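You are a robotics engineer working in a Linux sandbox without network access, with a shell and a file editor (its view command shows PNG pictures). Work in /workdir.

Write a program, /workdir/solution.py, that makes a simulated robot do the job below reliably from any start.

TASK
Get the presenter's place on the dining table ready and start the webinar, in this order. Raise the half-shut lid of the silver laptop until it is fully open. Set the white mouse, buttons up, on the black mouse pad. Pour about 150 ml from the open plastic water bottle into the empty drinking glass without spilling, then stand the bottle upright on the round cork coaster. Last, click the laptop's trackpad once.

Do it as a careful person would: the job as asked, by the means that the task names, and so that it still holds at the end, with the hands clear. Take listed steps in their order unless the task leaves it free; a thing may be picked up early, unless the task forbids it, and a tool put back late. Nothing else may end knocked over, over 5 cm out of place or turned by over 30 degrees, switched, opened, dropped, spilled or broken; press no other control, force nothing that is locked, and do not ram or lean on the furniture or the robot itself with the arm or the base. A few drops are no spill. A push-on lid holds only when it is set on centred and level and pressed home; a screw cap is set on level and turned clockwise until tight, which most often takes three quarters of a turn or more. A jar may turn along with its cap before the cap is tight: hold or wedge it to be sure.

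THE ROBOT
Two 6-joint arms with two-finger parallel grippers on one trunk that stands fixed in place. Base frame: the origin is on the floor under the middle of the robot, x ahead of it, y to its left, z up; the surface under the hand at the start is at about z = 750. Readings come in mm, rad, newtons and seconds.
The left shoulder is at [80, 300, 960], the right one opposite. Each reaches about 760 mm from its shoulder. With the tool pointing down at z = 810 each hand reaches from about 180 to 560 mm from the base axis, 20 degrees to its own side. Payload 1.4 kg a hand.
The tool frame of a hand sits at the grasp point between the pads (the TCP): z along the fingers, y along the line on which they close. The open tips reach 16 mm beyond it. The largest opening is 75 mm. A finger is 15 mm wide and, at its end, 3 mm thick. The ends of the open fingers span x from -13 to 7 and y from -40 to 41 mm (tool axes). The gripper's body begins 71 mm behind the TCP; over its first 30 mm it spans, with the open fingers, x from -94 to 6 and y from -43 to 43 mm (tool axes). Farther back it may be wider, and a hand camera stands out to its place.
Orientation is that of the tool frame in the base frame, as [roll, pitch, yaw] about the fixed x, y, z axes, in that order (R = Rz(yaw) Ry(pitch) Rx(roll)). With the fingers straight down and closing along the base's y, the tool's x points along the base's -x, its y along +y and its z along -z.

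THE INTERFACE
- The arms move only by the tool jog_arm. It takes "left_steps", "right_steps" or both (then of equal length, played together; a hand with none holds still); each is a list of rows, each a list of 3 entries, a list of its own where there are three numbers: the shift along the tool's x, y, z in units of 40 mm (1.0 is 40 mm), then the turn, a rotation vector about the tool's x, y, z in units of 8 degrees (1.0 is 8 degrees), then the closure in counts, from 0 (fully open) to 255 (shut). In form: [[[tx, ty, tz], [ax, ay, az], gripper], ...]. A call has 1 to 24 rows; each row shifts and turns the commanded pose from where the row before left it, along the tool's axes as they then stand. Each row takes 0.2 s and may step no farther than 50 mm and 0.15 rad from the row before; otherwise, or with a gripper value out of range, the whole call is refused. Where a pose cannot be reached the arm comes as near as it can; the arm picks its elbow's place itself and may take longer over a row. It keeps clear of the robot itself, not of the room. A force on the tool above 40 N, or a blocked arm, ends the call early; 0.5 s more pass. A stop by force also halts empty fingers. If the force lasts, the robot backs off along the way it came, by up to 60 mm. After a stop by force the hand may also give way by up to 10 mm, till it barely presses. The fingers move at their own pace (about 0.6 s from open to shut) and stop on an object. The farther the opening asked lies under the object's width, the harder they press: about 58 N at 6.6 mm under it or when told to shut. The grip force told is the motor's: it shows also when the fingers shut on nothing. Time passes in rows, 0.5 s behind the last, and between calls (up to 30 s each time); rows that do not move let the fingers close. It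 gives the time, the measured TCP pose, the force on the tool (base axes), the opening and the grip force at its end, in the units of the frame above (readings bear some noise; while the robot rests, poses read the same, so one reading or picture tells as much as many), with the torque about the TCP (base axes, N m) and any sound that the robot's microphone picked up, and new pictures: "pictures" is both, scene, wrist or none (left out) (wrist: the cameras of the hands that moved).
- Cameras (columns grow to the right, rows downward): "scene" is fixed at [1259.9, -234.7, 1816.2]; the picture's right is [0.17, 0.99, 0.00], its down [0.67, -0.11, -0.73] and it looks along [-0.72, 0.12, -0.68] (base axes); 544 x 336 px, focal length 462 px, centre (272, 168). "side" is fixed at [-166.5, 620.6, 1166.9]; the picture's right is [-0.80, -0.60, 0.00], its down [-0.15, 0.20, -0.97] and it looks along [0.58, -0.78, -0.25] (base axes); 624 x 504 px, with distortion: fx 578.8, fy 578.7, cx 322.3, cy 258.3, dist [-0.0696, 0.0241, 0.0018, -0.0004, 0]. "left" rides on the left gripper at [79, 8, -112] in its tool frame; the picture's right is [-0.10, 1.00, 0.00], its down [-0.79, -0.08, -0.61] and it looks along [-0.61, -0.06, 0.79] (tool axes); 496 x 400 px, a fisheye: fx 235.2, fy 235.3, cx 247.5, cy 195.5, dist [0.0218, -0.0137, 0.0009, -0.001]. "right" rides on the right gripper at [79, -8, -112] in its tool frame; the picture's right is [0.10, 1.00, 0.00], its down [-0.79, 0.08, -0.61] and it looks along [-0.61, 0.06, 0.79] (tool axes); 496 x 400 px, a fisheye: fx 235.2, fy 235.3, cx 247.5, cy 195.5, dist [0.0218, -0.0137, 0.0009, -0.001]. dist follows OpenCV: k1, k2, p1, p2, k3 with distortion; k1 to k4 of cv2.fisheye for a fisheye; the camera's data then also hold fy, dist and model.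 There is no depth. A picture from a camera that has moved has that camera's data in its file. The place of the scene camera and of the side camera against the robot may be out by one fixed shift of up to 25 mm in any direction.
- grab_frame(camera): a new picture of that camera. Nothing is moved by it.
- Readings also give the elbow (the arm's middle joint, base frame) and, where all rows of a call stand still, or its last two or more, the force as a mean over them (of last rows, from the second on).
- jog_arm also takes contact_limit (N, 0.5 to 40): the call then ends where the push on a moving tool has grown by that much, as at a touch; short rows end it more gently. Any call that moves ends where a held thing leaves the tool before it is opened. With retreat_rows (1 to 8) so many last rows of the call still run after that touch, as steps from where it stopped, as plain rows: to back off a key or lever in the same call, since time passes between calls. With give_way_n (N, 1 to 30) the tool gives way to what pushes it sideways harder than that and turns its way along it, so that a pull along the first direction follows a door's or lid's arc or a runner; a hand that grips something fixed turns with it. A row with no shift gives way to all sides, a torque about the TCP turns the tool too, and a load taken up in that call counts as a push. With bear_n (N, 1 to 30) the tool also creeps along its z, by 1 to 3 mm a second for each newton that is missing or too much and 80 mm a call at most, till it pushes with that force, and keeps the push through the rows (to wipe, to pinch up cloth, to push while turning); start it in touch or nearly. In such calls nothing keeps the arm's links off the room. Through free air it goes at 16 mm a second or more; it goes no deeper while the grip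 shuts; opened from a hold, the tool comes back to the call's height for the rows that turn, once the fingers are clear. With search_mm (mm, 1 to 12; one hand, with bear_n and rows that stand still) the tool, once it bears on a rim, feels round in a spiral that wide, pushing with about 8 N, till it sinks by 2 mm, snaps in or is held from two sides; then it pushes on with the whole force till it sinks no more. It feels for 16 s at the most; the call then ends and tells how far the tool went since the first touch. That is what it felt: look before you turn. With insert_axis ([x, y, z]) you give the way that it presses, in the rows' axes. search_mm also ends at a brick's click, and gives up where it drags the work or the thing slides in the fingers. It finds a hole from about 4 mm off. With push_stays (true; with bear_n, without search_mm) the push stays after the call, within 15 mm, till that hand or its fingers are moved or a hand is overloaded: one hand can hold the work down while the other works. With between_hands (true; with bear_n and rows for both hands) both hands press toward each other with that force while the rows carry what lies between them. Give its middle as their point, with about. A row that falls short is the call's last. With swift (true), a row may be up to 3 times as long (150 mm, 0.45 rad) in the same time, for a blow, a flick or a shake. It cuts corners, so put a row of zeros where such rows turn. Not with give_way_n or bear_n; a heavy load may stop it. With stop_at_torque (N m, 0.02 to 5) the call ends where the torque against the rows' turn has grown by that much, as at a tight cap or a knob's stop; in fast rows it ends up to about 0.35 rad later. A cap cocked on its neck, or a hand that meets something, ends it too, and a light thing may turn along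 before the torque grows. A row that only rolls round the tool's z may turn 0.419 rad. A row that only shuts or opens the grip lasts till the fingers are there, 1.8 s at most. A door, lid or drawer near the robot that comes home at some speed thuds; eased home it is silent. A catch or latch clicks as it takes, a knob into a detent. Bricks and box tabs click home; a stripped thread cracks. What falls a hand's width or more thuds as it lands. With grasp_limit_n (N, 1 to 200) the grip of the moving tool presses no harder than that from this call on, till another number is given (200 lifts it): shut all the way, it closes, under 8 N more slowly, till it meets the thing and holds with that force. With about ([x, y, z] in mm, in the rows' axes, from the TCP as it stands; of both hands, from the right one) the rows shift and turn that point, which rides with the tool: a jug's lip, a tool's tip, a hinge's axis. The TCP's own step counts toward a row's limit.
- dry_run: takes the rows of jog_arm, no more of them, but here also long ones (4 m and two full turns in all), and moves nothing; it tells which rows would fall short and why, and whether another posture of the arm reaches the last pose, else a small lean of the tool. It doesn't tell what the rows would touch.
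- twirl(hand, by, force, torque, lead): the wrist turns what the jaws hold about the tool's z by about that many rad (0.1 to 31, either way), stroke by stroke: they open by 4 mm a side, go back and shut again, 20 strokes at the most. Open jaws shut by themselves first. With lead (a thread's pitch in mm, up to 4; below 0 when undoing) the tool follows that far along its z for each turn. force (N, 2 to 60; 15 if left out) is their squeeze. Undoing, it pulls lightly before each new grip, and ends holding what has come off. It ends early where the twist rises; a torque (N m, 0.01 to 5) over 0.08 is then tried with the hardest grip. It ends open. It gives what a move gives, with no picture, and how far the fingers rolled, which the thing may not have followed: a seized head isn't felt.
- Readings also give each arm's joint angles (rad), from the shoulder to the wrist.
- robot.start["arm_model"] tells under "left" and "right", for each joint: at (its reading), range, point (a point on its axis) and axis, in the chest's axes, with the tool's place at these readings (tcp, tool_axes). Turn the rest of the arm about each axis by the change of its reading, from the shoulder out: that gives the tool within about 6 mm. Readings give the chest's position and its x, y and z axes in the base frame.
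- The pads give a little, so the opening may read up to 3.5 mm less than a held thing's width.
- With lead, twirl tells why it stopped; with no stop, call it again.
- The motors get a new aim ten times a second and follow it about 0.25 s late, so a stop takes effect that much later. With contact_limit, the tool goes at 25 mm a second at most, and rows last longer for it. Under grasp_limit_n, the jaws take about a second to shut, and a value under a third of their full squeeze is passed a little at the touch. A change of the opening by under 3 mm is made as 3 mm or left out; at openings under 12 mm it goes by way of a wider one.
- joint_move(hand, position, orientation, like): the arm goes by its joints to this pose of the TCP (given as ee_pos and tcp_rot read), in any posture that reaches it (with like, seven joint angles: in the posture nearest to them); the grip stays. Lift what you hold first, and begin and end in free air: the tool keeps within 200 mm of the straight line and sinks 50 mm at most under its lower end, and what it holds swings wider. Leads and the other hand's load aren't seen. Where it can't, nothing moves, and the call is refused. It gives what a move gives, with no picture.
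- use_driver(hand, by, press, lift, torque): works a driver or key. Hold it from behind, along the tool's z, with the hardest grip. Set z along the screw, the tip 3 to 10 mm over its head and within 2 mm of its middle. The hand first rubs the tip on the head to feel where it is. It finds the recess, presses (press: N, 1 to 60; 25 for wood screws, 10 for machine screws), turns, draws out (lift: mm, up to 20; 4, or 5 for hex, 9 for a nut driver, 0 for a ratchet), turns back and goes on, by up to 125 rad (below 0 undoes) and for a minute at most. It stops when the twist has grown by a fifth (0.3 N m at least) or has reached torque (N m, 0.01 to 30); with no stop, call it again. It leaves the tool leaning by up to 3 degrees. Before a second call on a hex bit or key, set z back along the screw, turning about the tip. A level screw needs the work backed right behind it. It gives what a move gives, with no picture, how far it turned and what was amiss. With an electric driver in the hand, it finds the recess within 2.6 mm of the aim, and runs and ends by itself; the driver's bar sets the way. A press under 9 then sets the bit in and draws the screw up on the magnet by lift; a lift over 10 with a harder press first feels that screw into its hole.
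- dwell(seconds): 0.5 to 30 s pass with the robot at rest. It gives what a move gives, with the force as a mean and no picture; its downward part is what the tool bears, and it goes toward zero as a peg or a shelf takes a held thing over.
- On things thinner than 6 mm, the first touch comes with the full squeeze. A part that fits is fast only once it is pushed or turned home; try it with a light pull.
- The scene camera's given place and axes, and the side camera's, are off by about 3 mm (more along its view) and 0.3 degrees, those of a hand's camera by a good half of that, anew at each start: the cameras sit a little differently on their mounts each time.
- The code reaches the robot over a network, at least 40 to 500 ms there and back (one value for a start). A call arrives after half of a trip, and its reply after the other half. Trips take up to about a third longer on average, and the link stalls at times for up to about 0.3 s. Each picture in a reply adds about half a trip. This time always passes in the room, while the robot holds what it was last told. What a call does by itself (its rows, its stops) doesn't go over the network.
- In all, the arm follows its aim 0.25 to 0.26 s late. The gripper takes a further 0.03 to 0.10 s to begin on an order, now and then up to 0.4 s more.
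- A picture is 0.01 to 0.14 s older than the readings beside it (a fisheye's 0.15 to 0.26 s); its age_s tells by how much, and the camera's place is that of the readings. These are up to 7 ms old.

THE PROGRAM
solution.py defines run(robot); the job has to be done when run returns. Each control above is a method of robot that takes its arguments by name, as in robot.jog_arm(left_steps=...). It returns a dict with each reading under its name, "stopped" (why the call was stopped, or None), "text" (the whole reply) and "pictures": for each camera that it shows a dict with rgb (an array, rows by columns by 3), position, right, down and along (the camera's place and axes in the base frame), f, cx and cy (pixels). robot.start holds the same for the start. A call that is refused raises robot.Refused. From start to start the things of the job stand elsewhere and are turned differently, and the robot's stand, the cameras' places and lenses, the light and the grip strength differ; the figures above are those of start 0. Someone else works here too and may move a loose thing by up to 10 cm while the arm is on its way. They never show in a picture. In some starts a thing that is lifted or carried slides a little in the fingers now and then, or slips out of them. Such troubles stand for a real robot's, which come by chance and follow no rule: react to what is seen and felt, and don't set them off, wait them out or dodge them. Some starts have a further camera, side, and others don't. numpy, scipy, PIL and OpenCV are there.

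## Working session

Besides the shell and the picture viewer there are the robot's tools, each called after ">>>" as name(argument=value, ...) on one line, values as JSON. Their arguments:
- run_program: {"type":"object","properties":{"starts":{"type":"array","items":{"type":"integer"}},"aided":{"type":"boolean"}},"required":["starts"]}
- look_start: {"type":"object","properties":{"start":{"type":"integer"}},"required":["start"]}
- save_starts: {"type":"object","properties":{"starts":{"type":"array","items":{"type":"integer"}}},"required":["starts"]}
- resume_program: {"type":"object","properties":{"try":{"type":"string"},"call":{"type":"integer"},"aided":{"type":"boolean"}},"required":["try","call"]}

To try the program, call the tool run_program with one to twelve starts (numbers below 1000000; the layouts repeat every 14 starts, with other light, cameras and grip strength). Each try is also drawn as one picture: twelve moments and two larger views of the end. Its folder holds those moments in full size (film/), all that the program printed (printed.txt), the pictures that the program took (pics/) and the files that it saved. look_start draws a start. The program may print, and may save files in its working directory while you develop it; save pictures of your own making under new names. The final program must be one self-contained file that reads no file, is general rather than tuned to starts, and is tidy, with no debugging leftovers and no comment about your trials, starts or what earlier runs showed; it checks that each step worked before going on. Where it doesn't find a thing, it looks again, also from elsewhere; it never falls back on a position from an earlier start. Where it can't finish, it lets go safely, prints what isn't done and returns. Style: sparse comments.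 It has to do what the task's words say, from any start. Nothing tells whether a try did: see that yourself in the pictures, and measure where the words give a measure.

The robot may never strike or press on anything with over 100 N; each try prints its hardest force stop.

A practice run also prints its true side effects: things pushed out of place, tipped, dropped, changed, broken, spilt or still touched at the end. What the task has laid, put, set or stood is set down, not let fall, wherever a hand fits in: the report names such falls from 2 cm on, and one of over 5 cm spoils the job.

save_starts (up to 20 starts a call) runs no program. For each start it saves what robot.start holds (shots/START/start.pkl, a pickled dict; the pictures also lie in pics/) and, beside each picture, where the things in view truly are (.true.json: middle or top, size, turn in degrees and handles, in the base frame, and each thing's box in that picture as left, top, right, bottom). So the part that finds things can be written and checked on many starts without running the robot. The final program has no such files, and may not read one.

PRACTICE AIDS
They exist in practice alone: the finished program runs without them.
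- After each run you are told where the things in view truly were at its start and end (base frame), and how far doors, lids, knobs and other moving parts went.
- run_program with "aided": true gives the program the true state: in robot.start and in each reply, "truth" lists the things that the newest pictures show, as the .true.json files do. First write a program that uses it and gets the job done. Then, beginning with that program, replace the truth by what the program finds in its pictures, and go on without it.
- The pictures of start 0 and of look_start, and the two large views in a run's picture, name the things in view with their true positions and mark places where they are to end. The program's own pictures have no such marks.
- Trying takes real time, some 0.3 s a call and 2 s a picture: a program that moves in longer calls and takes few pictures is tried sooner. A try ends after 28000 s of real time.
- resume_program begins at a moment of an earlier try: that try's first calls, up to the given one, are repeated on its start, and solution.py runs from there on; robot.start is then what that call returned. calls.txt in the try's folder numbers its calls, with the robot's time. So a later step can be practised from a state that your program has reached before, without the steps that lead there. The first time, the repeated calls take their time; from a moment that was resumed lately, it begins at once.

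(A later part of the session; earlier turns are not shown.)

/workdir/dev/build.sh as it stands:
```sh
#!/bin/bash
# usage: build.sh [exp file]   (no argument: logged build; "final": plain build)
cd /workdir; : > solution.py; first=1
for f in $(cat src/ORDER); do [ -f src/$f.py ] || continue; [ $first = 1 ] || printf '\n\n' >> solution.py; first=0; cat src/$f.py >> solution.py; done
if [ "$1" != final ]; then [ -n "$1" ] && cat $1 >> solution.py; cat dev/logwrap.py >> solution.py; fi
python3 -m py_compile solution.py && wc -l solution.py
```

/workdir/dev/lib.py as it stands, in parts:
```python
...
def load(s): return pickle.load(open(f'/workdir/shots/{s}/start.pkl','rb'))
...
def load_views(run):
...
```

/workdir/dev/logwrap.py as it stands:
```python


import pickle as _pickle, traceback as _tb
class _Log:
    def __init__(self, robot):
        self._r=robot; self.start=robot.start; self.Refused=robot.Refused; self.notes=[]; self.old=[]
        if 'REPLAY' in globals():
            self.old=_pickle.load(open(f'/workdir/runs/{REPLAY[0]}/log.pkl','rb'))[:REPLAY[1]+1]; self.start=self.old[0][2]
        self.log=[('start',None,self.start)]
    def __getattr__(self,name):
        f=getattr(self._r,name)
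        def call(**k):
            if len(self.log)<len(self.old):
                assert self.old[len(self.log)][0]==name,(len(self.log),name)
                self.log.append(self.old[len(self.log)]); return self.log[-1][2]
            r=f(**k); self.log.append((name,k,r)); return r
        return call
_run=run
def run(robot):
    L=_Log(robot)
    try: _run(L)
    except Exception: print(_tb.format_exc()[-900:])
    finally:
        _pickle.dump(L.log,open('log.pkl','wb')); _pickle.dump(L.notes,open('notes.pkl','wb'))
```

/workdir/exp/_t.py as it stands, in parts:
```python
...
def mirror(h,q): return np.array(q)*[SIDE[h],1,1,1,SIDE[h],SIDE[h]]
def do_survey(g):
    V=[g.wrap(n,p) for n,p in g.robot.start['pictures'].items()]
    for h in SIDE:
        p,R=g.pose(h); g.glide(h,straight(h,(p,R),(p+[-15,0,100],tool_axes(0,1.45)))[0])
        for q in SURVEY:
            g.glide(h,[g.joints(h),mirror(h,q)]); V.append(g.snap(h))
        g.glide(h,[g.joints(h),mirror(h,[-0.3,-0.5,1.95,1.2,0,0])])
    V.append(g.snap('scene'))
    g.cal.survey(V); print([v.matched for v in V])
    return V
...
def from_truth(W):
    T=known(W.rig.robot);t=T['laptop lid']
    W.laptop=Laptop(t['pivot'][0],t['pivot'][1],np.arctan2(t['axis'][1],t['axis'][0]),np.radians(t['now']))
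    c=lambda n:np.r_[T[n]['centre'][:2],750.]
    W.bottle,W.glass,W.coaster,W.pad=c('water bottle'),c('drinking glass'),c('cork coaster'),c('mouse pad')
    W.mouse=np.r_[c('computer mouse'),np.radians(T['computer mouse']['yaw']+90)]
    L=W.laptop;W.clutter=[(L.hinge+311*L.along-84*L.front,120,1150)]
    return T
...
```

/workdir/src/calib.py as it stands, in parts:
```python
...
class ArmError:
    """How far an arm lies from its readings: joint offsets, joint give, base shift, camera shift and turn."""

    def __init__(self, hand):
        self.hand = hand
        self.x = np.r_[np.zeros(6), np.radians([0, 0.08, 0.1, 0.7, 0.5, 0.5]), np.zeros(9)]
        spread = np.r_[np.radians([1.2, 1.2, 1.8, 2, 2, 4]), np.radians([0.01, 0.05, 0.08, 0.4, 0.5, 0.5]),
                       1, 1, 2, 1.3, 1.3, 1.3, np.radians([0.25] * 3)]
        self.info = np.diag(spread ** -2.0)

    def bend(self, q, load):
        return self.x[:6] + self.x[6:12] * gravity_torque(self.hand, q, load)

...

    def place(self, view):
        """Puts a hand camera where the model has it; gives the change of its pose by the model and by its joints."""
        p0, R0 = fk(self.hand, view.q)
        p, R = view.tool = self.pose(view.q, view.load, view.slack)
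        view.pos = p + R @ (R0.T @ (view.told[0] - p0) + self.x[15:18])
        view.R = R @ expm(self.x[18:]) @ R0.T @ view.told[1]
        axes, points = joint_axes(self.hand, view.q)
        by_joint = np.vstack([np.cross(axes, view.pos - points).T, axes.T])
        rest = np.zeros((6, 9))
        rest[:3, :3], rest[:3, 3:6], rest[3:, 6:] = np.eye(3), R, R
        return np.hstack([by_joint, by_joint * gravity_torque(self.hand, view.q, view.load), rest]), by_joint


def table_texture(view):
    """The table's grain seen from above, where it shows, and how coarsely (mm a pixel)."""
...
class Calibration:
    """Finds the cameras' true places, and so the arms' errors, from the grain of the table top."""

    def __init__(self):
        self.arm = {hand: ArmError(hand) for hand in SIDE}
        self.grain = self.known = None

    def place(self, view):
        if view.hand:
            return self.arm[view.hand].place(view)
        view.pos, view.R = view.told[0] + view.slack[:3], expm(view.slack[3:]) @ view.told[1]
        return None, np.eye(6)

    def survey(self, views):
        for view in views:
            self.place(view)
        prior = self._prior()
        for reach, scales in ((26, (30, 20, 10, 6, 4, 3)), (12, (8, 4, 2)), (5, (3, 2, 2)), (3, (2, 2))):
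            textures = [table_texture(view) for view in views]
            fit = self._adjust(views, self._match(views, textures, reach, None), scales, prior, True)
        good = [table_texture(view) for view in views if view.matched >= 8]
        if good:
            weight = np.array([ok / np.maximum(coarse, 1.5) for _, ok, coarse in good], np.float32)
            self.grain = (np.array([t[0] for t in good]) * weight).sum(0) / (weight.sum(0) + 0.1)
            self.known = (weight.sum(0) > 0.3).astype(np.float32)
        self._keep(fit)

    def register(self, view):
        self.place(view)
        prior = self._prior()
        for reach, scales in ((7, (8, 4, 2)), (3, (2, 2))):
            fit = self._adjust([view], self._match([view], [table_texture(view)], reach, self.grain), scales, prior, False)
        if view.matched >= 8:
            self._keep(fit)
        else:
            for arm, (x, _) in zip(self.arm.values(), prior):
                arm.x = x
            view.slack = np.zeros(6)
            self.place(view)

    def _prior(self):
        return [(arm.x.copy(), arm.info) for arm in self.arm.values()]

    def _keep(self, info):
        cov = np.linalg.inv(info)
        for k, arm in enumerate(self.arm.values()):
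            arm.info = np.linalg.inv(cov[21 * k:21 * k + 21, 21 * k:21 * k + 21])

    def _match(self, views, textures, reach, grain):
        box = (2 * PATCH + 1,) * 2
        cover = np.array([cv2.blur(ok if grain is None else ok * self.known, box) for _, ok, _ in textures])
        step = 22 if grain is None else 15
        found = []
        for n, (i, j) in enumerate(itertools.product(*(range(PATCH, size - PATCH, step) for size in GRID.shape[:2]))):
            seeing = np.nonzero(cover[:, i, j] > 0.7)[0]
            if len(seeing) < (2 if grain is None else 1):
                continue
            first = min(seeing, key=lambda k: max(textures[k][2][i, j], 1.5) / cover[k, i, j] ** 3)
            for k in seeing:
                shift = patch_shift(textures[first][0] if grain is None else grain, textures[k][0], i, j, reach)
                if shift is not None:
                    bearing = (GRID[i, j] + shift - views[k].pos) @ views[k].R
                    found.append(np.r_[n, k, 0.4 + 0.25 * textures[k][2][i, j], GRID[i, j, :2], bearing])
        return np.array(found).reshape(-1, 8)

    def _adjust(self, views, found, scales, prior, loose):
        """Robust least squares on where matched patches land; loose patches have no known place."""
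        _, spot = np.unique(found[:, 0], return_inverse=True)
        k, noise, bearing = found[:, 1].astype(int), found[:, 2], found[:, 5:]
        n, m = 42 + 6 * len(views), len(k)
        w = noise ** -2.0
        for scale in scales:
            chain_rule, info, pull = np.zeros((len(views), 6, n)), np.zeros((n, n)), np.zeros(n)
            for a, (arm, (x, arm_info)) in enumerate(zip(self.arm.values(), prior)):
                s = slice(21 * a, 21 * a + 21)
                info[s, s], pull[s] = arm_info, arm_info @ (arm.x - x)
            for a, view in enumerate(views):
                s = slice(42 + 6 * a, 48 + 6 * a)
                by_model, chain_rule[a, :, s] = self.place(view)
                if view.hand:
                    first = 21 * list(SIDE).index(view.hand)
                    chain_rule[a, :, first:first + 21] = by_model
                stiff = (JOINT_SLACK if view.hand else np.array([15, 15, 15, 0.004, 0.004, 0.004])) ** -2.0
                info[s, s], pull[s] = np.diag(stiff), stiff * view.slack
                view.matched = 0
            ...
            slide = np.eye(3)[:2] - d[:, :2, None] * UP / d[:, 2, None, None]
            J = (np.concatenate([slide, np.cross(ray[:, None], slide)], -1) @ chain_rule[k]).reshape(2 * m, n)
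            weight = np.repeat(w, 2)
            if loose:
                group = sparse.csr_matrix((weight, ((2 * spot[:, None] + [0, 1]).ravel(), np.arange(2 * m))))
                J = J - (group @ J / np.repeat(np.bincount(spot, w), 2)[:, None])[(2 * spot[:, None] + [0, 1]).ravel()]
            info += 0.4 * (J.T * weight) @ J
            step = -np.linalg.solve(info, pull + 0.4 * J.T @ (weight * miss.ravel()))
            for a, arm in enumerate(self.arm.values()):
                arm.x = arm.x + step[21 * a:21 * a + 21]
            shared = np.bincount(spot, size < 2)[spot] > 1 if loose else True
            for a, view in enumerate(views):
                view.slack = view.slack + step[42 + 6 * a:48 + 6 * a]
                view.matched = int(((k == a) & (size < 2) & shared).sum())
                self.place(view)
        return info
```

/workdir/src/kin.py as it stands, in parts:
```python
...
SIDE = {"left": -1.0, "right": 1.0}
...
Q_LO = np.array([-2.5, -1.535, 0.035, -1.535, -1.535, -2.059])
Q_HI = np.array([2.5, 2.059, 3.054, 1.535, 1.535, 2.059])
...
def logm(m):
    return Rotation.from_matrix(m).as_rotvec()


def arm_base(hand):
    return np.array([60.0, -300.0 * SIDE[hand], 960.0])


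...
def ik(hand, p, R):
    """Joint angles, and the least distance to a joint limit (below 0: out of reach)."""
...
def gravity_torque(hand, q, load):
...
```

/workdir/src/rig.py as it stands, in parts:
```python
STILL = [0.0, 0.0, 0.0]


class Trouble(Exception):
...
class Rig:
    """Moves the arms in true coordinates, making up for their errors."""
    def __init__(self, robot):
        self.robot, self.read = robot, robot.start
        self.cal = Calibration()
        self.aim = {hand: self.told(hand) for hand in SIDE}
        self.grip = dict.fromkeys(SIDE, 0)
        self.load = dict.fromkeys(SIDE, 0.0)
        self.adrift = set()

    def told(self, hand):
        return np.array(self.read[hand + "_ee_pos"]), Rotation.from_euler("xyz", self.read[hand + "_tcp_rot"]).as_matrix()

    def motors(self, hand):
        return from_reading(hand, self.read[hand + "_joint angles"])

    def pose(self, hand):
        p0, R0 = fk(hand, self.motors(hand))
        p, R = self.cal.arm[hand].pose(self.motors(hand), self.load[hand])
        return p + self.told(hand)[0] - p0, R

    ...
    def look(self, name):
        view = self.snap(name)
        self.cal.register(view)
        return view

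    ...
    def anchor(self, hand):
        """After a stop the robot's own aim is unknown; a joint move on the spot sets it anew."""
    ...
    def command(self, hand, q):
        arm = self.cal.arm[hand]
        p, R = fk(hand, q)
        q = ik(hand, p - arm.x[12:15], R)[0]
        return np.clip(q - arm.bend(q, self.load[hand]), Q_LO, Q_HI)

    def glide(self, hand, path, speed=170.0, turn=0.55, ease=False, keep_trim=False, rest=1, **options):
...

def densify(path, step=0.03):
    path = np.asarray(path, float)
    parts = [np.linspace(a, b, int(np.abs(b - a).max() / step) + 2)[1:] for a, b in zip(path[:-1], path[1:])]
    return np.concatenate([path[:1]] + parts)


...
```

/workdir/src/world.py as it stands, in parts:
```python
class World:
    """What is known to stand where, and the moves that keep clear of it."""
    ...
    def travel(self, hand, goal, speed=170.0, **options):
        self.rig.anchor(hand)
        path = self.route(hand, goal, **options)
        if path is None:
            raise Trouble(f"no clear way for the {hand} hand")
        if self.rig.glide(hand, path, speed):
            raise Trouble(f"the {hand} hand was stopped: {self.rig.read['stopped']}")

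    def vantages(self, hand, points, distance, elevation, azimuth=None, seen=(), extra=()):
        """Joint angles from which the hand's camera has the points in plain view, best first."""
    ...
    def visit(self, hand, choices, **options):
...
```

```bash
cd /workdir; python3 - <<'EOF'
s=open('src/calib.py').read()
s=s.replace('''    def __init__(self, hand):
        self.hand = hand
        self.x = np.r_[np.zeros(6), np.radians([0, 0.08, 0.1, 0.7, 0.5, 0.5]), np.zeros(9)]
        spread = np.r_[np.radians([1.2, 1.2, 1.8, 2, 2, 4]), np.radians([0.01, 0.05, 0.08, 0.4, 0.5, 0.5]),
                       1, 1, 2, 1.3, 1.3, 1.3, np.radians([0.25] * 3)]
        self.info = np.diag(spread ** -2.0)
''','''    USUAL = np.r_[np.zeros(6), np.radians([0, 0.08, 0.1, 0.7, 0.5, 0.5]), np.zeros(9)]
    SPREAD = np.r_[np.radians([1.2, 1.2, 1.8, 2, 2, 4, 0.01, 0.05, 0.08, 0.4, 0.5, 0.5]), 1, 1, 2, 1.3, 1.3, 1.3, np.radians([0.25] * 3)]

    def __init__(self, hand, x):
        self.hand, self.x = hand, x
''')
a=s.index('    def __init__(self):\n        self.arm');b=s.index('    def place(self, view):\n        if view.hand')
s=s[:a]+'''    def __init__(self):
        self.x = np.tile(ArmError.USUAL, 2)
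        self.info = np.diag(np.tile(ArmError.SPREAD, 2) ** -2.0)
        self.arm = {hand: ArmError(hand, self.x[21 * k:21 * k + 21]) for k, hand in enumerate(SIDE)}
        self.grain = self.known = None

'''+s[b:]
a=s.index('    def survey(self');b=s.index('    def _match(')
s=s[:a]+'''    def survey(self, views):
        """Makes the views agree on a map of the grain; that map is the frame of all places from then on."""
        for view in views:
            self.place(view)
        usual = self.x.copy()
        for reach, scales in ((26, (30, 20, 10, 6, 4, 3)), (12, (8, 4, 2)), (5, (3, 2, 2)), (3, (2, 2))):
            self._adjust(views, self._match(views, reach, None), scales, usual, True)
        good = [table_texture(view) for view in views if view.matched >= 8]
        if not good:
            return False
        weight = np.array([ok / np.maximum(coarse, 1.5) for _, ok, coarse in good], np.float32)
        self.grain = (np.array([t[0] for t in good]) * weight).sum(0) / (weight.sum(0) + 0.1)
        self.known = (weight.sum(0) > 0.3).astype(np.float32)
        drift = np.zeros((3, 2, 21))
        drift[0, :, 12] = drift[1, :, 13] = 10
        drift[2, :, 0], drift[2, :, 12] = 0.01, (-3, 3)
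        drift = drift.reshape(3, 42)
        self.info = np.linalg.inv(np.linalg.inv(self.info) + drift.T @ drift)
        self.info = self._adjust(views, self._match(views, 3, self.grain), (2, 2), usual, False)
        return True

    def register(self, view):
        self.place(view)
        before = self.x.copy()
        for reach, scales in ((7, (8, 4, 2)), (3, (2, 2))):
            info = self._adjust([view], self._match([view], reach, self.grain), scales, before, False)
        if view.matched >= 8:
            self.info = info
        else:
            self.x[:], view.slack = before, np.zeros(6)
            self.place(view)

'''+s[b:]
s=s.replace('''    def _match(self, views, textures, reach, grain):
''','''    def _match(self, views, reach, grain):
        textures = [table_texture(view) for view in views]
''')
s=s.replace('''            for a, (arm, (x, arm_info)) in enumerate(zip(self.arm.values(), prior)):
                s = slice(21 * a, 21 * a + 21)
                info[s, s], pull[s] = arm_info, arm_info @ (arm.x - x)
''','''            info[:42, :42], pull[:42] = self.info, self.info @ (self.x - prior)
''')
s=s.replace('''            for a, arm in enumerate(self.arm.values()):
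                arm.x = arm.x + step[21 * a:21 * a + 21]
''','''            self.x += step[:42]
''')
s=s.replace("        return info\n","        return np.linalg.inv(np.linalg.inv(info)[:42, :42])\n")
open('src/calib.py','w').write(s)
EOF
cat > dev/a6.py <<'EOF'
exec(open('/workdir/dev/replay.py').read())
V=load_views('007_start4');cal=Calibration();t=time.time();cal.survey(V[:15]);print(time.time()-t,[v.matched for v in V[:15]])
def show():
    for h in SIDE: x=cal.arm[h].x;print(h,np.degrees(x[:12]).round(2),x[12:18].round(1),np.degrees(x[18:]).round(2))
show()
for v in V[15:]:
    cal.place(v);p=v.pos.copy();R=v.R.copy();cal.register(v)
    if v.call<66 or v.call>133: print(v.call,v.name,v.matched,(v.pos-p).round(1),np.degrees(logm(R.T@v.R)).round(2),np.degrees(v.slack).round(2))
show()
EOF
python3 dev/a6.py
```

```text
6.010639905929565 [238, 142, 115, 210, 118, 149, 151, 133, 104, 190, 204, 170, 136, 165, 241]
left [ 0.76 -0.39 -1.38 -1.79 -0.49 -1.13  0.    0.08  0.1   0.72  0.35  0.51] [ 2.8  0.  -1.4  0.5 -0.2  0.6] [ 0.09 -0.09  0.01]
right [ 0.36 -1.16 -0.04 -5.17 -0.61 -0.52  0.    0.03  0.1   0.35  0.44  0.51] [-2.5 -1.  -0.3  0.1 -1.2 -0. ] [-0.19 -0.11  0.1 ]
27 right 27 [-1.5  0.1  0. ] [-0.11  0.02  0.03] [-0.01 -0.    0.02  0.03  0.06 -0.03]
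29 right 99 [-0.1  0.1  0.4] [-0.15 -0.13  0.09] [-0.   -0.04 -0.04 -0.03 -0.05  0.08]
33 right 21 [-0.   0.5  0.2] [-0.11 -0.1   0.23] [-0.02 -0.01 -0.01 -0.03  0.08  0.22]
36 right 15 [ 0.  -0.7  0.4] [-0.03 -0.44  0.01] [-0.15 -0.02 -0.02 -0.03 -0.14  0.24]
42 right 8 [ 0.4 -1.   0.5] [-0.03 -0.29 -0.17] [-0.13 -0.02 -0.03 -0.04 -0.15  0.06]
45 right 11 [ 1.8 -0.6  1.6] [-0.45 -0.27 -0.3 ] [-0.12 -0.05 -0.06 -0.12 -0.12  0.13]
47 right 22 [-0.4 -0.5  0.2] [ 0.07 -0.26  0.06] [-0.09 -0.02  0.    0.03 -0.07  0.14]
49 left 41 [0.  1.8 0.8] [-0.12  0.1   0.29] [ 0.06 -0.04 -0.02  0.01  0.17  0.15]
51 left 49 [ 0.7  0.3 -0. ] [-0.01  0.01  0.31] [ 0.02 -0.01 -0.01  0.04  0.14  0.22]
52 right 16 [-0.2  1.6 -0.1] [-0.41  0.19  0.27] [0.08 0.   0.03 0.07 0.16 0.01]
54 left 48 [ 0.6  0.2 -0.1] [ 0.01 -0.03  0.17] [ 0.02 -0.   -0.02  0.03  0.05  0.15]
55 right 25 [ 0.4 -0.6  0.5] [ 0.08 -0.13 -0.18] [-0.07 -0.02 -0.04 -0.08 -0.07  0.01]
57 left 48 [ 0.4  0.3 -0. ] [ 0.01 -0.    0.13] [ 0.03 -0.01 -0.01  0.04  0.05  0.13]
58 right 29 [ 0.  -0.5  0.3] [ 0.07 -0.25 -0.01] [-0.08 -0.02 -0.03 -0.07 -0.05  0.13]
60 left 47 [ 0.3  0.2 -0.2] [-0.   -0.06  0.14] [ 0.01 -0.01  0.    0.01  0.03  0.14]
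61 right 32 [-0.1 -0.2  0.1] [ 0.03 -0.16  0.05] [-0.04 -0.01 -0.02 -0.03 -0.02  0.11]
63 left 49 [-0. -0.  0.] [ 0.02 -0.03  0.11] [-0.02 -0.02  0.    0.02  0.05  0.09]
64 right 32 [ 0.1 -0.3  0.4] [ 0.09 -0.14 -0.03] [-0.04 -0.01 -0.02 -0.05 -0.07  0.05]
134 left 45 [-0.3 -0.2  0. ] [ 0.06 -0.07  0.  ] [-0.06  0.   -0.01  0.01 -0.02  0.02]
136 left 16 [-1.4 -1.4 -0. ] [-0.29 -0.09 -0.19] [-0.13 -0.02 -0.03 -0.1  -0.09 -0.06]
138 left 44 [-1.6 -0.2  0.6] [-0.05  0.26  0.17] [-0.11 -0.02  0.    0.05  0.21 -0.06]
140 left 53 [-0.6 -1.  -0.7] [-0.04 -0.12  0.28] [-0.18  0.03 -0.02 -0.09  0.17  0.11]
142 left 24 [-1.4  1.  -1.1] [ 0.01  0.07 -0.57] [-0.01  0.02  0.04  0.17  0.02 -0.35]
144 left 10 [-0.1  0.4 -0.2] [ 0.08 -0.01  0.05] [-0.    0.01  0.02  0.03  0.02  0.07]
145 scene 39 [-2.6 15.3 -1.4] [0.01 0.02 0.06] [-146.45  878.56  -78.7    -0.03    0.01   -0.06]
146 side 215 [-5.4 12.2 -8.9] [-0.07 -0.16 -0.1 ] [-310.07  701.38 -509.33    0.01   -0.07    0.19]
left [ 0.73 -0.83 -0.82 -2.15 -0.52 -1.12  0.    0.09  0.1   0.92  0.58  0.63] [ 4.1  0.8 -0.9 -0.4 -1.  -0.1] [-0.11  0.16  0.06]
right [ 0.27 -1.38  0.81 -5.61 -0.6  -0.39  0.    0.04  0.06  0.12  0.19  0.57] [-2.4 -1.   1.  -0.5 -1.2 -0.7] [-0.14 -0.1   0.09]
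```

```bash
cd /workdir; python3 - <<'EOF'
s=open('src/rig.py').read()
s=s.replace("STILL = [0.0, 0.0, 0.0]\n","STILL = [0.0, 0.0, 0.0]\nSERVO_STIFFNESS = np.array([80.0, 80, 80, 10, 10, 10])\n")
s=s.replace("self.adrift = set()","self.adrift = set(SIDE)")
s=s.replace('''        return np.clip(q - arm.bend(q, self.load[hand]), Q_LO, Q_HI)
''','''        return np.clip(q - arm.bend(q, self.load[hand]) - self.load[hand] * droop(hand, q), Q_LO, Q_HI)

    def lag(self, hand):
        return ik(hand, *self.told(hand))[0] - ik(hand, *self.aim[hand])[0]

    def weigh(self, hand):
        """The load in kg, by how far the soft joints hang below their aim."""
        by_kg = droop(hand, self.motors(hand))
        return by_kg @ self.lag(hand) / (by_kg @ by_kg)
''')
s=s.replace('''def densify(''','''def droop(hand, q):
    return (gravity_torque(hand, q, 1.0) - gravity_torque(hand, q, 0.0)) / SERVO_STIFFNESS


def densify(''')
open('src/rig.py','w').write(s)
s=open('exp/common.py').read()
s=s.replace("        p,R=g.pose(h); g.glide","        g.anchor(h); p,R=g.pose(h); g.glide")
open('exp/common.py','w').write(s)
EOF
cat > exp/e7.py <<'EOF'
def run(robot):
    g=Rig(robot); do_survey(g); W=World(g); T=from_truth(W); out=[]
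    park=lambda h:W.travel(h,mirror(h,[-0.3,-0.5,1.95,1.2,0,0]))
    def see(h,name,c,top,dist,el,turn):
        pts=np.array([c,c+[0,0,top/2],c+[0,0,top]]);t=arm_base(h)-c
        ok=W.visit(h,W.vantages(h,pts,dist,el,(np.arctan2(t[1],t[0])+turn,0.25),seen=(name,)))
        if ok: v=g.look(h); robot.notes.append((name,len(robot.log)-1)); out.append(v.matched)
        else: out.append(None)
    see('right','glass',W.glass,110,210,0.9,0.0); see('right','glass',W.glass,110,210,0.55,0.9)
    see('right','bottle',W.bottle,213,280,0.45,0.4); see('right','bottle',W.bottle,213,280,0.45,-0.6)
    see('right','coaster',W.coaster,6,230,1.1,0.0); park('right')
    see('left','glass',W.glass,110,210,0.5,0.0); see('left','mouse',W.mouse[:3],27,200,1.1,0.0); see('left','pad',W.pad,5,280,1.1,0.0)
    L=W.laptop; see('left','lid',L.hinge-150*L.along+100*L.front,120,300,0.5,0.0)
    print(out)
EOF
cat exp/common.py exp/e7.py > exp/_t.py; dev/build.sh exp/_t.py
```

```text
869 solution.py
```

>>> run_program(starts=[14,15,16,17,19,20,21], aided=true)

```text
start 14: the program ran to its end; ended at 82 s after 46 calls; force stops 0; side effects: none; picture: runs/008_start14/film.png
truly, at the start (base frame, mm): laptop lid middle [596.0, 61.0, 847.0], turned to 44.8 degrees (shut 0.0, open 105.0); computer mouse middle [275.0, -55.0, 764.0], turned -47.0 degrees; mouse pad middle [324.0, 152.0, 762.0], turned 0.0 degrees; water bottle middle [566.0, -298.0, 856.0], turned -83.0 degrees; drinking glass middle [282.0, -175.0, 805.0], turned 102.0 degrees; cork coaster middle [371.0, -409.0, 753.0], turned -109.0 degrees; trackpad middle [651.0, 159.0, 765.0], slid to -0.0 (shut 0.0, open 1.0); right shift key middle [507.0, 142.0, 764.0], slid to -0.0 (shut 0.0, open 2.0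); enter key middle [493.0, 128.0, 764.0], slid to -0.0 (shut 0.0, open 2.0); backslash key middle [478.0, 115.0, 764.0], slid to -0.0 (shut 0.0, open 2.0); lid middle [550.0, -450.0, 756.0], turned 0.0 degrees; right bracket key middle [495.0, 105.0, 764.0], slid to -0.0 (shut 0.0, open 2.0); delete key middle [473.0, 95.0, 764.0], slid to -0.0 (shut 0.0, open 2.0); quote key middle [516.0, 115.0, 764.0], slid to -0.0 (shut 0.0, open 2.0); power key middle [460.0, 83.0, 764.0], slid to -0.0 (shut 0.0, open 2.0); left bracket key middle [511.0, 96.0, 764.0], slid to -0.0 (shut 0.0, open 2.0)
truly, at the end (base frame, mm): laptop lid middle [596.0, 61.0, 847.0], turned to 44.8 degrees (shut 0.0, open 105.0); computer mouse middle [275.0, -55.0, 764.0], turned -47.0 degrees; mouse pad middle [324.0, 152.0, 762.0], turned 0.0 degrees; water bottle middle [566.0, -298.0, 856.0], turned -83.0 degrees; drinking glass middle [282.0, -175.0, 805.0], turned 102.0 degrees; cork coaster middle [371.0, -409.0, 753.0], turned -109.0 degrees; trackpad middle [651.0, 159.0, 765.0], slid to -0.0 (shut 0.0, open 1.0); backslash key middle [478.0, 115.0, 764.0], slid to -0.0 (shut 0.0, open 2.0); delete key middle [473.0, 95.0, 764.0], slid to -0.0 (shut 0.0, open 2.0); enter key middle [493.0, 128.0, 764.0], slid to -0.0 (shut 0.0, open 2.0); right arrow key middle [506.0, 165.0, 764.0], slid to -0.0 (shut 0.0, open 2.0); right shift key middle [507.0, 142.0, 764.0], slid to -0.0 (shut 0.0, open 2.0); right bracket key middle [495.0, 105.0, 764.0], slid to -0.0 (shut 0.0, open 2.0); down arrow key middle [523.0, 155.0, 764.0], slid to -0.0 (shut 0.0, open 2.0); quote key middle [516.0, 115.0, 764.0], slid to -0.0 (shut 0.0, open 2.0); left bracket key middle [511.0, 96.0, 764.0], slid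 to -0.0 (shut 0.0, open 2.0)
truly, parts that move: laptop lid turns from 0 (shut) to 105 (open) degrees: 44.8 at the start, 44.8 to 44.8 on the way, 44.8 at the end; trackpad slides from 0 (shut) to 1 (open) mm: -0 at the start, -0 to -0 on the way, -0 at the end; right shift key slides from 0 (shut) to 2 (open) mm: -0 at the start, -0 to -0 on the way, -0 at the end; enter key slides from 0 (shut) to 2 (open) mm: -0 at the start, -0 to -0 on the way, -0 at the end; backslash key slides from 0 (shut) to 2 (open) mm: -0 at the start, -0 to -0 on the way, -0 at the end; right bracket key slides from 0 (shut) to 2 (open) mm: -0 at the start, -0 to -0 on the way, -0 at the end; delete key slides from 0 (shut) to 2 (open) mm: -0 at the start, -0 to -0 on the way, -0 at the end; quote key slides from 0 (shut) to 2 (open) mm: -0 at the start, -0 to -0 on the way, -0 at the end
[227, 129, 91, 128, 121, 104, 145, 101, 103, 198, 194, 171, 129, 146, 246]
[77, 67, 125, 79, 99, 65, 28, 64, 42]

start 15: the program ran to its end; ended at 84 s after 46 calls; force stops 0; side effects: none; picture: runs/008_start15/film.png
truly, at the start (base frame, mm): laptop lid middle [626.0, 288.0, 847.0], turned to 44.8 degrees (shut 0.0, open 105.0); computer mouse middle [474.0, -14.0, 764.0], turned 156.0 degrees; mouse pad middle [370.0, 160.0, 762.0], turned 45.0 degrees; water bottle middle [735.0, 30.0, 856.0], turned 84.0 degrees; drinking glass middle [614.0, -158.0, 805.0], turned 171.0 degrees; cork coaster middle [758.0, -232.0, 753.0], turned 105.0 degrees; trackpad middle [596.0, 396.0, 765.0], slid to -0.0 (shut 0.0, open 1.0); right arrow key middle [489.0, 298.0, 764.0], slid to -0.0 (shut 0.0, open 2.0); right shift key middle [505.0, 282.0, 764.0], slid to -0.0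 (shut 0.0, open 2.0); down arrow key middle [507.0, 303.0, 764.0], slid to -0.0 (shut 0.0, open 2.0); enter key middle [506.0, 262.0, 764.0], slid to -0.0 (shut 0.0, open 2.0); backslash key middle [504.0, 242.0, 764.0], slid to -0.0 (shut 0.0, open 2.0); up arrow key middle [526.0, 308.0, 764.0], slid to -0.0 (shut 0.0, open 2.0); delete key middle [514.0, 225.0, 764.0], slid to -0.0 (shut 0.0, open 2.0); right bracket key middle [523.0, 247.0, 764.0], slid to -0.0 (shut 0.0, open 2.0); quote key middle [531.0, 270.0, 764.0], slid to -0.0 (shut 0.0, open 2.0)
truly, at the end (base frame, mm): laptop lid middle [626.0, 288.0, 847.0], turned to 44.8 degrees (shut 0.0, open 105.0); computer mouse middle [474.0, -14.0, 764.0], turned 156.0 degrees; mouse pad middle [370.0, 160.0, 762.0], turned 45.0 degrees; water bottle middle [735.0, 30.0, 856.0], turned 84.0 degrees; drinking glass middle [614.0, -158.0, 805.0], turned 171.0 degrees; cork coaster middle [758.0, -232.0, 753.0], turned 105.0 degrees; trackpad middle [596.0, 396.0, 765.0], slid to -0.0 (shut 0.0, open 1.0); right arrow key middle [489.0, 298.0, 764.0], slid to -0.0 (shut 0.0, open 2.0); backslash key middle [504.0, 242.0, 764.0], slid to -0.0 (shut 0.0, open 2.0); enter key middle [506.0, 262.0, 764.0], slid to -0.0 (shut 0.0, open 2.0); right shift key middle [505.0, 282.0, 764.0], slid to -0.0 (shut 0.0, open 2.0); down arrow key middle [507.0, 303.0, 764.0], slid to -0.0 (shut 0.0, open 2.0); delete key middle [514.0, 225.0, 764.0], slid to -0.0 (shut 0.0, open 2.0); power key middle [514.0, 207.0, 764.0], slid to -0.0 (shut 0.0, open 2.0); right bracket key middle [523.0, 247.0, 764.0], slid to -0.0 (shut 0.0, open 2.0); up arrow key middle [526.0, 308.0, 764.0], slid to -0.0 (shut 0.0, open 2.0)
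truly, parts that move: laptop lid turns from 0 (shut) to 105 (open) degrees: 44.8 at the start, 44.8 to 44.8 on the way, 44.8 at the end; trackpad slides from 0 (shut) to 1 (open) mm: -0 at the start, -0 to -0 on the way, -0 at the end; right arrow key slides from 0 (shut) to 2 (open) mm: -0 at the start, -0 to -0 on the way, -0 at the end; right shift key slides from 0 (shut) to 2 (open) mm: -0 at the start, -0 to -0 on the way, -0 at the end; down arrow key slides from 0 (shut) to 2 (open) mm: -0 at the start, -0 to -0 on the way, -0 at the end; enter key slides from 0 (shut) to 2 (open) mm: -0 at the start, -0 to -0 on the way, -0 at the end; backslash key slides from 0 (shut) to 2 (open) mm: -0 at the start, -0 to -0 on the way, -0 at the end; up arrow key slides from 0 (shut) to 2 (open) mm: -0 at the start, -0 to -0 on the way, -0 at the end
[179, 84, 64, 199, 100, 126, 106, 119, 99, 105, 124, 122, 152, 139, 197]
[63, 40, 89, 83, 39, 41, 73, 39, 51]

start 16: the program ran to its end; ended at 71 s after 44 calls; force stops 0; side effects: none; picture: runs/008_start16/film.png
truly, at the start (base frame, mm): laptop lid middle [546.0, 161.0, 847.0], turned to 44.8 degrees (shut 0.0, open 105.0); computer mouse middle [240.0, 8.0, 764.0], turned 126.0 degrees; mouse pad middle [274.0, 252.0, 762.0], turned 0.0 degrees; water bottle middle [451.0, -99.0, 856.0], turned 70.0 degrees; drinking glass middle [242.0, -152.0, 805.0], turned -115.0 degrees; cork coaster middle [348.0, -339.0, 753.0], turned 43.0 degrees; trackpad middle [601.0, 259.0, 765.0], slid to -0.0 (shut 0.0, open 1.0); lid middle [500.0, -350.0, 756.0], turned 0.0 degrees; backslash key middle [428.0, 215.0, 764.0], slid to -0.0 (shut 0.0, open 2.0); right arrow key middle [456.0, 265.0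, 764.0], slid to -0.0 (shut 0.0, open 2.0); enter key middle [443.0, 228.0, 764.0], slid to -0.0 (shut 0.0, open 2.0); delete key middle [423.0, 195.0, 764.0], slid to -0.0 (shut 0.0, open 2.0); right shift key middle [457.0, 242.0, 764.0], slid to -0.0 (shut 0.0, open 2.0); right bracket key middle [445.0, 205.0, 764.0], slid to -0.0 (shut 0.0, open 2.0); down arrow key middle [473.0, 255.0, 764.0], slid to -0.0 (shut 0.0, open 2.0); equals key middle [444.0, 184.0, 764.0], slid to -0.0 (shut 0.0, open 2.0)
truly, at the end (base frame, mm): laptop lid middle [546.0, 161.0, 847.0], turned to 44.8 degrees (shut 0.0, open 105.0); computer mouse middle [240.0, 8.0, 764.0], turned 126.0 degrees; mouse pad middle [274.0, 252.0, 762.0], turned 0.0 degrees; water bottle middle [451.0, -99.0, 856.0], turned 70.0 degrees; drinking glass middle [242.0, -152.0, 805.0], turned -115.0 degrees; cork coaster middle [348.0, -339.0, 753.0], turned 43.0 degrees; trackpad middle [601.0, 259.0, 765.0], slid to -0.0 (shut 0.0, open 1.0); backslash key middle [428.0, 215.0, 764.0], slid to -0.0 (shut 0.0, open 2.0); delete key middle [423.0, 195.0, 764.0], slid to -0.0 (shut 0.0, open 2.0); enter key middle [443.0, 228.0, 764.0], slid to -0.0 (shut 0.0, open 2.0); right arrow key middle [456.0, 265.0, 764.0], slid to -0.0 (shut 0.0, open 2.0); right bracket key middle [445.0, 205.0, 764.0], slid to -0.0 (shut 0.0, open 2.0); right shift key middle [457.0, 242.0, 764.0], slid to -0.0 (shut 0.0, open 2.0); equals key middle [444.0, 184.0, 764.0], slid to -0.0 (shut 0.0, open 2.0); down arrow key middle [473.0, 255.0, 764.0], slid to -0.0 (shut 0.0, open 2.0); quote key middle [466.0, 215.0, 764.0], slid to -0.0 (shut 0.0, open 2.0)
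truly, parts that move: laptop lid turns from 0 (shut) to 105 (open) degrees: 44.8 at the start, 44.8 to 44.8 on the way, 44.8 at the end; trackpad slides from 0 (shut) to 1 (open) mm: -0 at the start, -0 to -0 on the way, -0 at the end; backslash key slides from 0 (shut) to 2 (open) mm: -0 at the start, -0 to -0 on the way, -0 at the end; right arrow key slides from 0 (shut) to 2 (open) mm: -0 at the start, -0 to -0 on the way, -0 at the end; enter key slides from 0 (shut) to 2 (open) mm: -0 at the start, -0 to -0 on the way, -0 at the end; delete key slides from 0 (shut) to 2 (open) mm: -0 at the start, -0 to -0 on the way, -0 at the end; right shift key slides from 0 (shut) to 2 (open) mm: -0 at the start, -0 to -0 on the way, -0 at the end; right bracket key slides from 0 (shut) to 2 (open) mm: -0 at the start, -0 to -0 on the way, -0 at the end
[98, 122, 101, 225, 124, 121, 115, 125, 72, 201, 208, 143, 132, 149, 109]
[None, 52, 103, 112, 83, 47, 32, 38, 53]

start 17: the program ran to its end; ended at 95 s after 47 calls; force stops 0; side effects: none; picture: runs/008_start17/film.png
truly, at the start (base frame, mm): laptop lid middle [597.0, 111.0, 846.0], turned to 44.3 degrees (shut 0.0, open 105.0); computer mouse middle [271.0, -9.0, 764.0], turned 160.0 degrees; mouse pad middle [324.0, 202.0, 762.0], turned 0.0 degrees; water bottle middle [470.0, -98.0, 856.0], turned 155.0 degrees; drinking glass middle [464.0, -214.0, 805.0], turned -171.0 degrees; cork coaster middle [412.0, -329.0, 753.0], turned 5.0 degrees; trackpad middle [651.0, 209.0, 765.0], slid to -0.0 (shut 0.0, open 1.0); right shift key middle [507.0, 192.0, 764.0], slid to -0.0 (shut 0.0, open 2.0); enter key middle [493.0, 178.0, 764.0], slid to -0.0 (shut 0.0, open 2.0); backslash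 key middle [478.0, 165.0, 764.0], slid to -0.0 (shut 0.0, open 2.0); delete key middle [473.0, 145.0, 764.0], slid to -0.0 (shut 0.0, open 2.0); right bracket key middle [495.0, 155.0, 764.0], slid to -0.0 (shut 0.0, open 2.0); quote key middle [516.0, 165.0, 764.0], slid to -0.0 (shut 0.0, open 2.0); lid middle [550.0, -400.0, 756.0], turned 0.0 degrees; left bracket key middle [511.0, 146.0, 764.0], slid to -0.0 (shut 0.0, open 2.0); semicolon key middle [533.0, 155.0, 764.0], slid to -0.0 (shut 0.0, open 2.0)
truly, at the end (base frame, mm): laptop lid middle [597.0, 111.0, 846.0], turned to 44.3 degrees (shut 0.0, open 105.0); computer mouse middle [271.0, -9.0, 764.0], turned 160.0 degrees; mouse pad middle [324.0, 202.0, 762.0], turned 0.0 degrees; water bottle middle [470.0, -98.0, 856.0], turned 155.0 degrees; drinking glass middle [464.0, -214.0, 805.0], turned -171.0 degrees; cork coaster middle [412.0, -329.0, 753.0], turned 5.0 degrees; trackpad middle [651.0, 209.0, 765.0], slid to -0.0 (shut 0.0, open 1.0); enter key middle [493.0, 178.0, 764.0], slid to -0.0 (shut 0.0, open 2.0); right arrow key middle [506.0, 215.0, 764.0], slid to -0.0 (shut 0.0, open 2.0); delete key middle [473.0, 145.0, 764.0], slid to -0.0 (shut 0.0, open 2.0); right shift key middle [507.0, 192.0, 764.0], slid to -0.0 (shut 0.0, open 2.0); down arrow key middle [523.0, 205.0, 764.0], slid to -0.0 (shut 0.0, open 2.0); quote key middle [516.0, 165.0, 764.0], slid to -0.0 (shut 0.0, open 2.0); up arrow key middle [539.0, 196.0, 764.0], slid to -0.0 (shut 0.0, open 2.0); slash key middle [534.0, 177.0, 764.0], slid to -0.0 (shut 0.0, open 2.0); semicolon key middle [533.0, 155.0, 764.0], slid to -0.0 (shut 0.0, open 2.0)
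truly, parts that move: laptop lid turns from 0 (shut) to 105 (open) degrees: 44.3 at the start, 44.3 to 44.3 on the way, 44.3 at the end; trackpad slides from 0 (shut) to 1 (open) mm: -0 at the start, -0 to -0 on the way, -0 at the end; right shift key slides from 0 (shut) to 2 (open) mm: -0 at the start, -0 to -0 on the way, -0 at the end; enter key slides from 0 (shut) to 2 (open) mm: -0 at the start, -0 to -0 on the way, -0 at the end; backslash key slides from 0 (shut) to 2 (open) mm: -0 at the start, -0 to -0 on the way, -0 at the end; delete key slides from 0 (shut) to 2 (open) mm: -0 at the start, -0 to -0 on the way, -0 at the end; right bracket key slides from 0 (shut) to 2 (open) mm: -0 at the start, -0 to -0 on the way, -0 at the end; quote key slides from 0 (shut) to 2 (open) mm: -0 at the start, -0 to -0 on the way, -0 at the end
[247, 136, 99, 274, 118, 129, 120, 121, 97, 198, 192, 148, 162, 163, 262]
[65, 92, 84, 80, 63, 37, 40, 45, 44]

start 19: the program ran to its end; ended at 82 s after 46 calls; force stops 0; side effects: none; picture: runs/008_start19/film.png
truly, at the start (base frame, mm): laptop lid middle [646.0, 111.0, 847.0], turned to 44.8 degrees (shut 0.0, open 105.0); computer mouse middle [334.0, -76.0, 764.0], turned 81.0 degrees; mouse pad middle [374.0, 202.0, 762.0], turned 0.0 degrees; water bottle middle [526.0, -135.0, 856.0], turned -86.0 degrees; drinking glass middle [353.0, -187.0, 805.0], turned -109.0 degrees; cork coaster middle [422.0, -397.0, 753.0], turned 100.0 degrees; trackpad middle [701.0, 209.0, 765.0], slid to -0.0 (shut 0.0, open 1.0); right arrow key middle [556.0, 215.0, 764.0], slid to -0.0 (shut 0.0, open 2.0); delete key middle [523.0, 145.0, 764.0], slid to -0.0 (shut 0.0, open 2.0); down arrow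 key middle [573.0, 205.0, 764.0], slid to -0.0 (shut 0.0, open 2.0); lid middle [600.0, -400.0, 756.0], turned 0.0 degrees; left mouse button middle [306.0, -87.0, 767.0], slid to -0.0 (shut 0.0, open 1.0); mouse wheel middle [309.0, -72.0, 768.0], turned to 0.0 degrees (shut 0.0, open 360.0); right mouse button middle [311.0, -56.0, 767.0], slid to -0.0 (shut 0.0, open 1.0); laptop middle [667.0, 149.0, 758.0], turned 151.0 degrees; slide clicker middle [600.0, -550.0, 759.0], turned 0.0 degrees
truly, at the end (base frame, mm): laptop lid middle [646.0, 111.0, 847.0], turned to 44.8 degrees (shut 0.0, open 105.0); computer mouse middle [334.0, -76.0, 764.0], turned 81.0 degrees; mouse pad middle [374.0, 202.0, 762.0], turned 0.0 degrees; water bottle middle [526.0, -135.0, 856.0], turned -86.0 degrees; drinking glass middle [406.0, -221.0, 805.0], turned -115.0 degrees; cork coaster middle [422.0, -397.0, 753.0], turned 100.0 degrees; trackpad middle [701.0, 209.0, 765.0], slid to -0.0 (shut 0.0, open 1.0); backslash key middle [528.0, 165.0, 764.0], slid to -0.0 (shut 0.0, open 2.0); right arrow key middle [556.0, 215.0, 764.0], slid to -0.0 (shut 0.0, open 2.0); enter key middle [543.0, 178.0, 764.0], slid to -0.0 (shut 0.0, open 2.0); delete key middle [523.0, 145.0, 764.0], slid to -0.0 (shut 0.0, open 2.0); right shift key middle [557.0, 192.0, 764.0], slid to -0.0 (shut 0.0, open 2.0); right bracket key middle [545.0, 155.0, 764.0], slid to -0.0 (shut 0.0, open 2.0); down arrow key middle [573.0, 205.0, 764.0], slid to -0.0 (shut 0.0, open 2.0); quote key middle [566.0, 165.0, 764.0], slid to -0.0 (shut 0.0, open 2.0); left bracket key middle [561.0, 146.0, 764.0], slid to -0.0 (shut 0.0, open 2.0)
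truly, parts that move: laptop lid turns from 0 (shut) to 105 (open) degrees: 44.8 at the start, 44.8 to 44.8 on the way, 44.8 at the end; trackpad slides from 0 (shut) to 1 (open) mm: -0 at the start, -0 to -0 on the way, -0 at the end; right arrow key slides from 0 (shut) to 2 (open) mm: -0 at the start, -0 to -0 on the way, -0 at the end; delete key slides from 0 (shut) to 2 (open) mm: -0 at the start, -0 to -0 on the way, -0 at the end; down arrow key slides from 0 (shut) to 2 (open) mm: -0 at the start, -0 to -0 on the way, -0 at the end; left mouse button slides from 0 (shut) to 1 (open) mm: -0 at the start, -0 to -0 on the way, -0 at the end; mouse wheel turns from 0 (shut) to 360 (open) degrees: 0 at the start, 0 to 0 on the way, 0 at the end; right mouse button slides from 0 (shut) to 1 (open) mm: -0 at the start, -0 to -0 on the way, -0 at the end
[162, 125, 106, 114, 118, 127, 138, 128, 98, 186, 188, 204, 150, 159, 165]
[84, 57, 104, 80, 52, 34, 37, 44, 69]

start 20: the program ran to its end; ended at 82 s after 46 calls; force stops 0; side effects: none; picture: runs/008_start20/film.png
truly, at the start (base frame, mm): laptop lid middle [596.0, 61.0, 847.0], turned to 44.8 degrees (shut 0.0, open 105.0); computer mouse middle [275.0, -92.0, 764.0], turned 54.0 degrees; mouse pad middle [324.0, 152.0, 762.0], turned 0.0 degrees; water bottle middle [556.0, -306.0, 856.0], turned 162.0 degrees; drinking glass middle [425.0, -151.0, 805.0], turned -88.0 degrees; cork coaster middle [310.0, -366.0, 753.0], turned -179.0 degrees; trackpad middle [651.0, 159.0, 765.0], slid to -0.0 (shut 0.0, open 1.0); right shift key middle [507.0, 142.0, 764.0], slid to -0.0 (shut 0.0, open 2.0); enter key middle [493.0, 128.0, 764.0], slid to -0.0 (shut 0.0, open 2.0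); backslash key middle [478.0, 115.0, 764.0], slid to -0.0 (shut 0.0, open 2.0); right bracket key middle [495.0, 105.0, 764.0], slid to -0.0 (shut 0.0, open 2.0); delete key middle [473.0, 95.0, 764.0], slid to -0.0 (shut 0.0, open 2.0); lid middle [550.0, -450.0, 756.0], turned 0.0 degrees; quote key middle [516.0, 115.0, 764.0], slid to -0.0 (shut 0.0, open 2.0); power key middle [460.0, 83.0, 764.0], slid to -0.0 (shut 0.0, open 2.0); left bracket key middle [511.0, 96.0, 764.0], slid to -0.0 (shut 0.0, open 2.0)
truly, at the end (base frame, mm): laptop lid middle [596.0, 61.0, 847.0], turned to 44.8 degrees (shut 0.0, open 105.0); computer mouse middle [275.0, -92.0, 764.0], turned 54.0 degrees; mouse pad middle [324.0, 152.0, 762.0], turned 0.0 degrees; water bottle middle [556.0, -306.0, 856.0], turned 162.0 degrees; drinking glass middle [425.0, -151.0, 805.0], turned -88.0 degrees; cork coaster middle [310.0, -366.0, 753.0], turned -179.0 degrees; trackpad middle [651.0, 159.0, 765.0], slid to -0.0 (shut 0.0, open 1.0); backslash key middle [478.0, 115.0, 764.0], slid to -0.0 (shut 0.0, open 2.0); right arrow key middle [506.0, 165.0, 764.0], slid to -0.0 (shut 0.0, open 2.0); enter key middle [493.0, 128.0, 764.0], slid to -0.0 (shut 0.0, open 2.0); delete key middle [473.0, 95.0, 764.0], slid to -0.0 (shut 0.0, open 2.0); right shift key middle [507.0, 142.0, 764.0], slid to -0.0 (shut 0.0, open 2.0); power key middle [460.0, 83.0, 764.0], slid to -0.0 (shut 0.0, open 2.0); right bracket key middle [495.0, 105.0, 764.0], slid to -0.0 (shut 0.0, open 2.0); down arrow key middle [523.0, 155.0, 764.0], slid to -0.0 (shut 0.0, open 2.0); quote key middle [516.0, 115.0, 764.0], slid to -0.0 (shut 0.0, open 2.0)
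truly, parts that move: laptop lid turns from 0 (shut) to 105 (open) degrees: 44.8 at the start, 44.8 to 44.8 on the way, 44.8 at the end; trackpad slides from 0 (shut) to 1 (open) mm: -0 at the start, -0 to -0 on the way, -0 at the end; right shift key slides from 0 (shut) to 2 (open) mm: -0 at the start, -0 to -0 on the way, -0 at the end; enter key slides from 0 (shut) to 2 (open) mm: -0 at the start, -0 to -0 on the way, -0 at the end; backslash key slides from 0 (shut) to 2 (open) mm: -0 at the start, -0 to -0 on the way, -0 at the end; right bracket key slides from 0 (shut) to 2 (open) mm: -0 at the start, -0 to -0 on the way, -0 at the end; delete key slides from 0 (shut) to 2 (open) mm: -0 at the start, -0 to -0 on the way, -0 at the end; quote key slides from 0 (shut) to 2 (open) mm: -0 at the start, -0 to -0 on the way, -0 at the end
[103, 116, 84, 190, 117, 108, 139, 120, 96, 201, 200, 157, 129, 136, 102]
[69, 67, 103, 79, 48, 52, 47, 35, 50]

start 21: the program ran to its end; ended at 77 s after 46 calls; force stops 0; side effects: none; picture: runs/008_start21/film.png
truly, at the start (base frame, mm): laptop lid middle [646.0, 161.0, 847.0], turned to 44.8 degrees (shut 0.0, open 105.0); computer mouse middle [383.0, 31.0, 764.0], turned 98.0 degrees; mouse pad middle [374.0, 252.0, 762.0], turned 0.0 degrees; water bottle middle [586.0, -198.0, 856.0], turned -85.0 degrees; drinking glass middle [465.0, -70.0, 805.0], turned 8.0 degrees; cork coaster middle [379.0, -219.0, 753.0], turned 177.0 degrees; trackpad middle [701.0, 259.0, 765.0], slid to -0.0 (shut 0.0, open 1.0); right arrow key middle [556.0, 265.0, 764.0], slid to -0.0 (shut 0.0, open 2.0); enter key middle [543.0, 228.0, 764.0], slid to -0.0 (shut 0.0, open 2.0); right shift key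 middle [557.0, 242.0, 764.0], slid to -0.0 (shut 0.0, open 2.0); down arrow key middle [573.0, 255.0, 764.0], slid to -0.0 (shut 0.0, open 2.0); quote key middle [566.0, 215.0, 764.0], slid to -0.0 (shut 0.0, open 2.0); up arrow key middle [589.0, 246.0, 764.0], slid to -0.0 (shut 0.0, open 2.0); slash key middle [584.0, 227.0, 764.0], slid to -0.0 (shut 0.0, open 2.0); lid middle [600.0, -350.0, 756.0], turned 0.0 degrees; left arrow key middle [606.0, 237.0, 764.0], slid to -0.0 (shut 0.0, open 2.0)
truly, at the end (base frame, mm): laptop lid middle [646.0, 161.0, 847.0], turned to 44.8 degrees (shut 0.0, open 105.0); computer mouse middle [383.0, 31.0, 764.0], turned 98.0 degrees; mouse pad middle [374.0, 252.0, 762.0], turned 0.0 degrees; water bottle middle [586.0, -198.0, 856.0], turned -85.0 degrees; drinking glass middle [465.0, -70.0, 805.0], turned 8.0 degrees; cork coaster middle [379.0, -219.0, 753.0], turned 177.0 degrees; trackpad middle [701.0, 259.0, 765.0], slid to -0.0 (shut 0.0, open 1.0); backslash key middle [528.0, 215.0, 764.0], slid to -0.0 (shut 0.0, open 2.0); delete key middle [523.0, 195.0, 764.0], slid to -0.0 (shut 0.0, open 2.0); enter key middle [543.0, 228.0, 764.0], slid to -0.0 (shut 0.0, open 2.0); right arrow key middle [556.0, 265.0, 764.0], slid to -0.0 (shut 0.0, open 2.0); right shift key middle [557.0, 242.0, 764.0], slid to -0.0 (shut 0.0, open 2.0); down arrow key middle [573.0, 255.0, 764.0], slid to -0.0 (shut 0.0, open 2.0); quote key middle [566.0, 215.0, 764.0], slid to -0.0 (shut 0.0, open 2.0); slash key middle [584.0, 227.0, 764.0], slid to -0.0 (shut 0.0, open 2.0); up arrow key middle [589.0, 246.0, 764.0], slid to -0.0 (shut 0.0, open 2.0)
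truly, parts that move: laptop lid turns from 0 (shut) to 105 (open) degrees: 44.8 at the start, 44.8 to 44.8 on the way, 44.8 at the end; trackpad slides from 0 (shut) to 1 (open) mm: -0 at the start, -0 to -0 on the way, -0 at the end; right arrow key slides from 0 (shut) to 2 (open) mm: -0 at the start, -0 to -0 on the way, -0 at the end; enter key slides from 0 (shut) to 2 (open) mm: -0 at the start, -0 to -0 on the way, -0 at the end; right shift key slides from 0 (shut) to 2 (open) mm: -0 at the start, -0 to -0 on the way, -0 at the end; down arrow key slides from 0 (shut) to 2 (open) mm: -0 at the start, -0 to -0 on the way, -0 at the end; quote key slides from 0 (shut) to 2 (open) mm: -0 at the start, -0 to -0 on the way, -0 at the end; up arrow key slides from 0 (shut) to 2 (open) mm: -0 at the start, -0 to -0 on the way, -0 at the end
[112, 127, 109, 277, 134, 135, 164, 116, 115, 213, 214, 206, 162, 192, 112]
[70, 49, 107, 93, 94, 49, 47, 61, 51]
```

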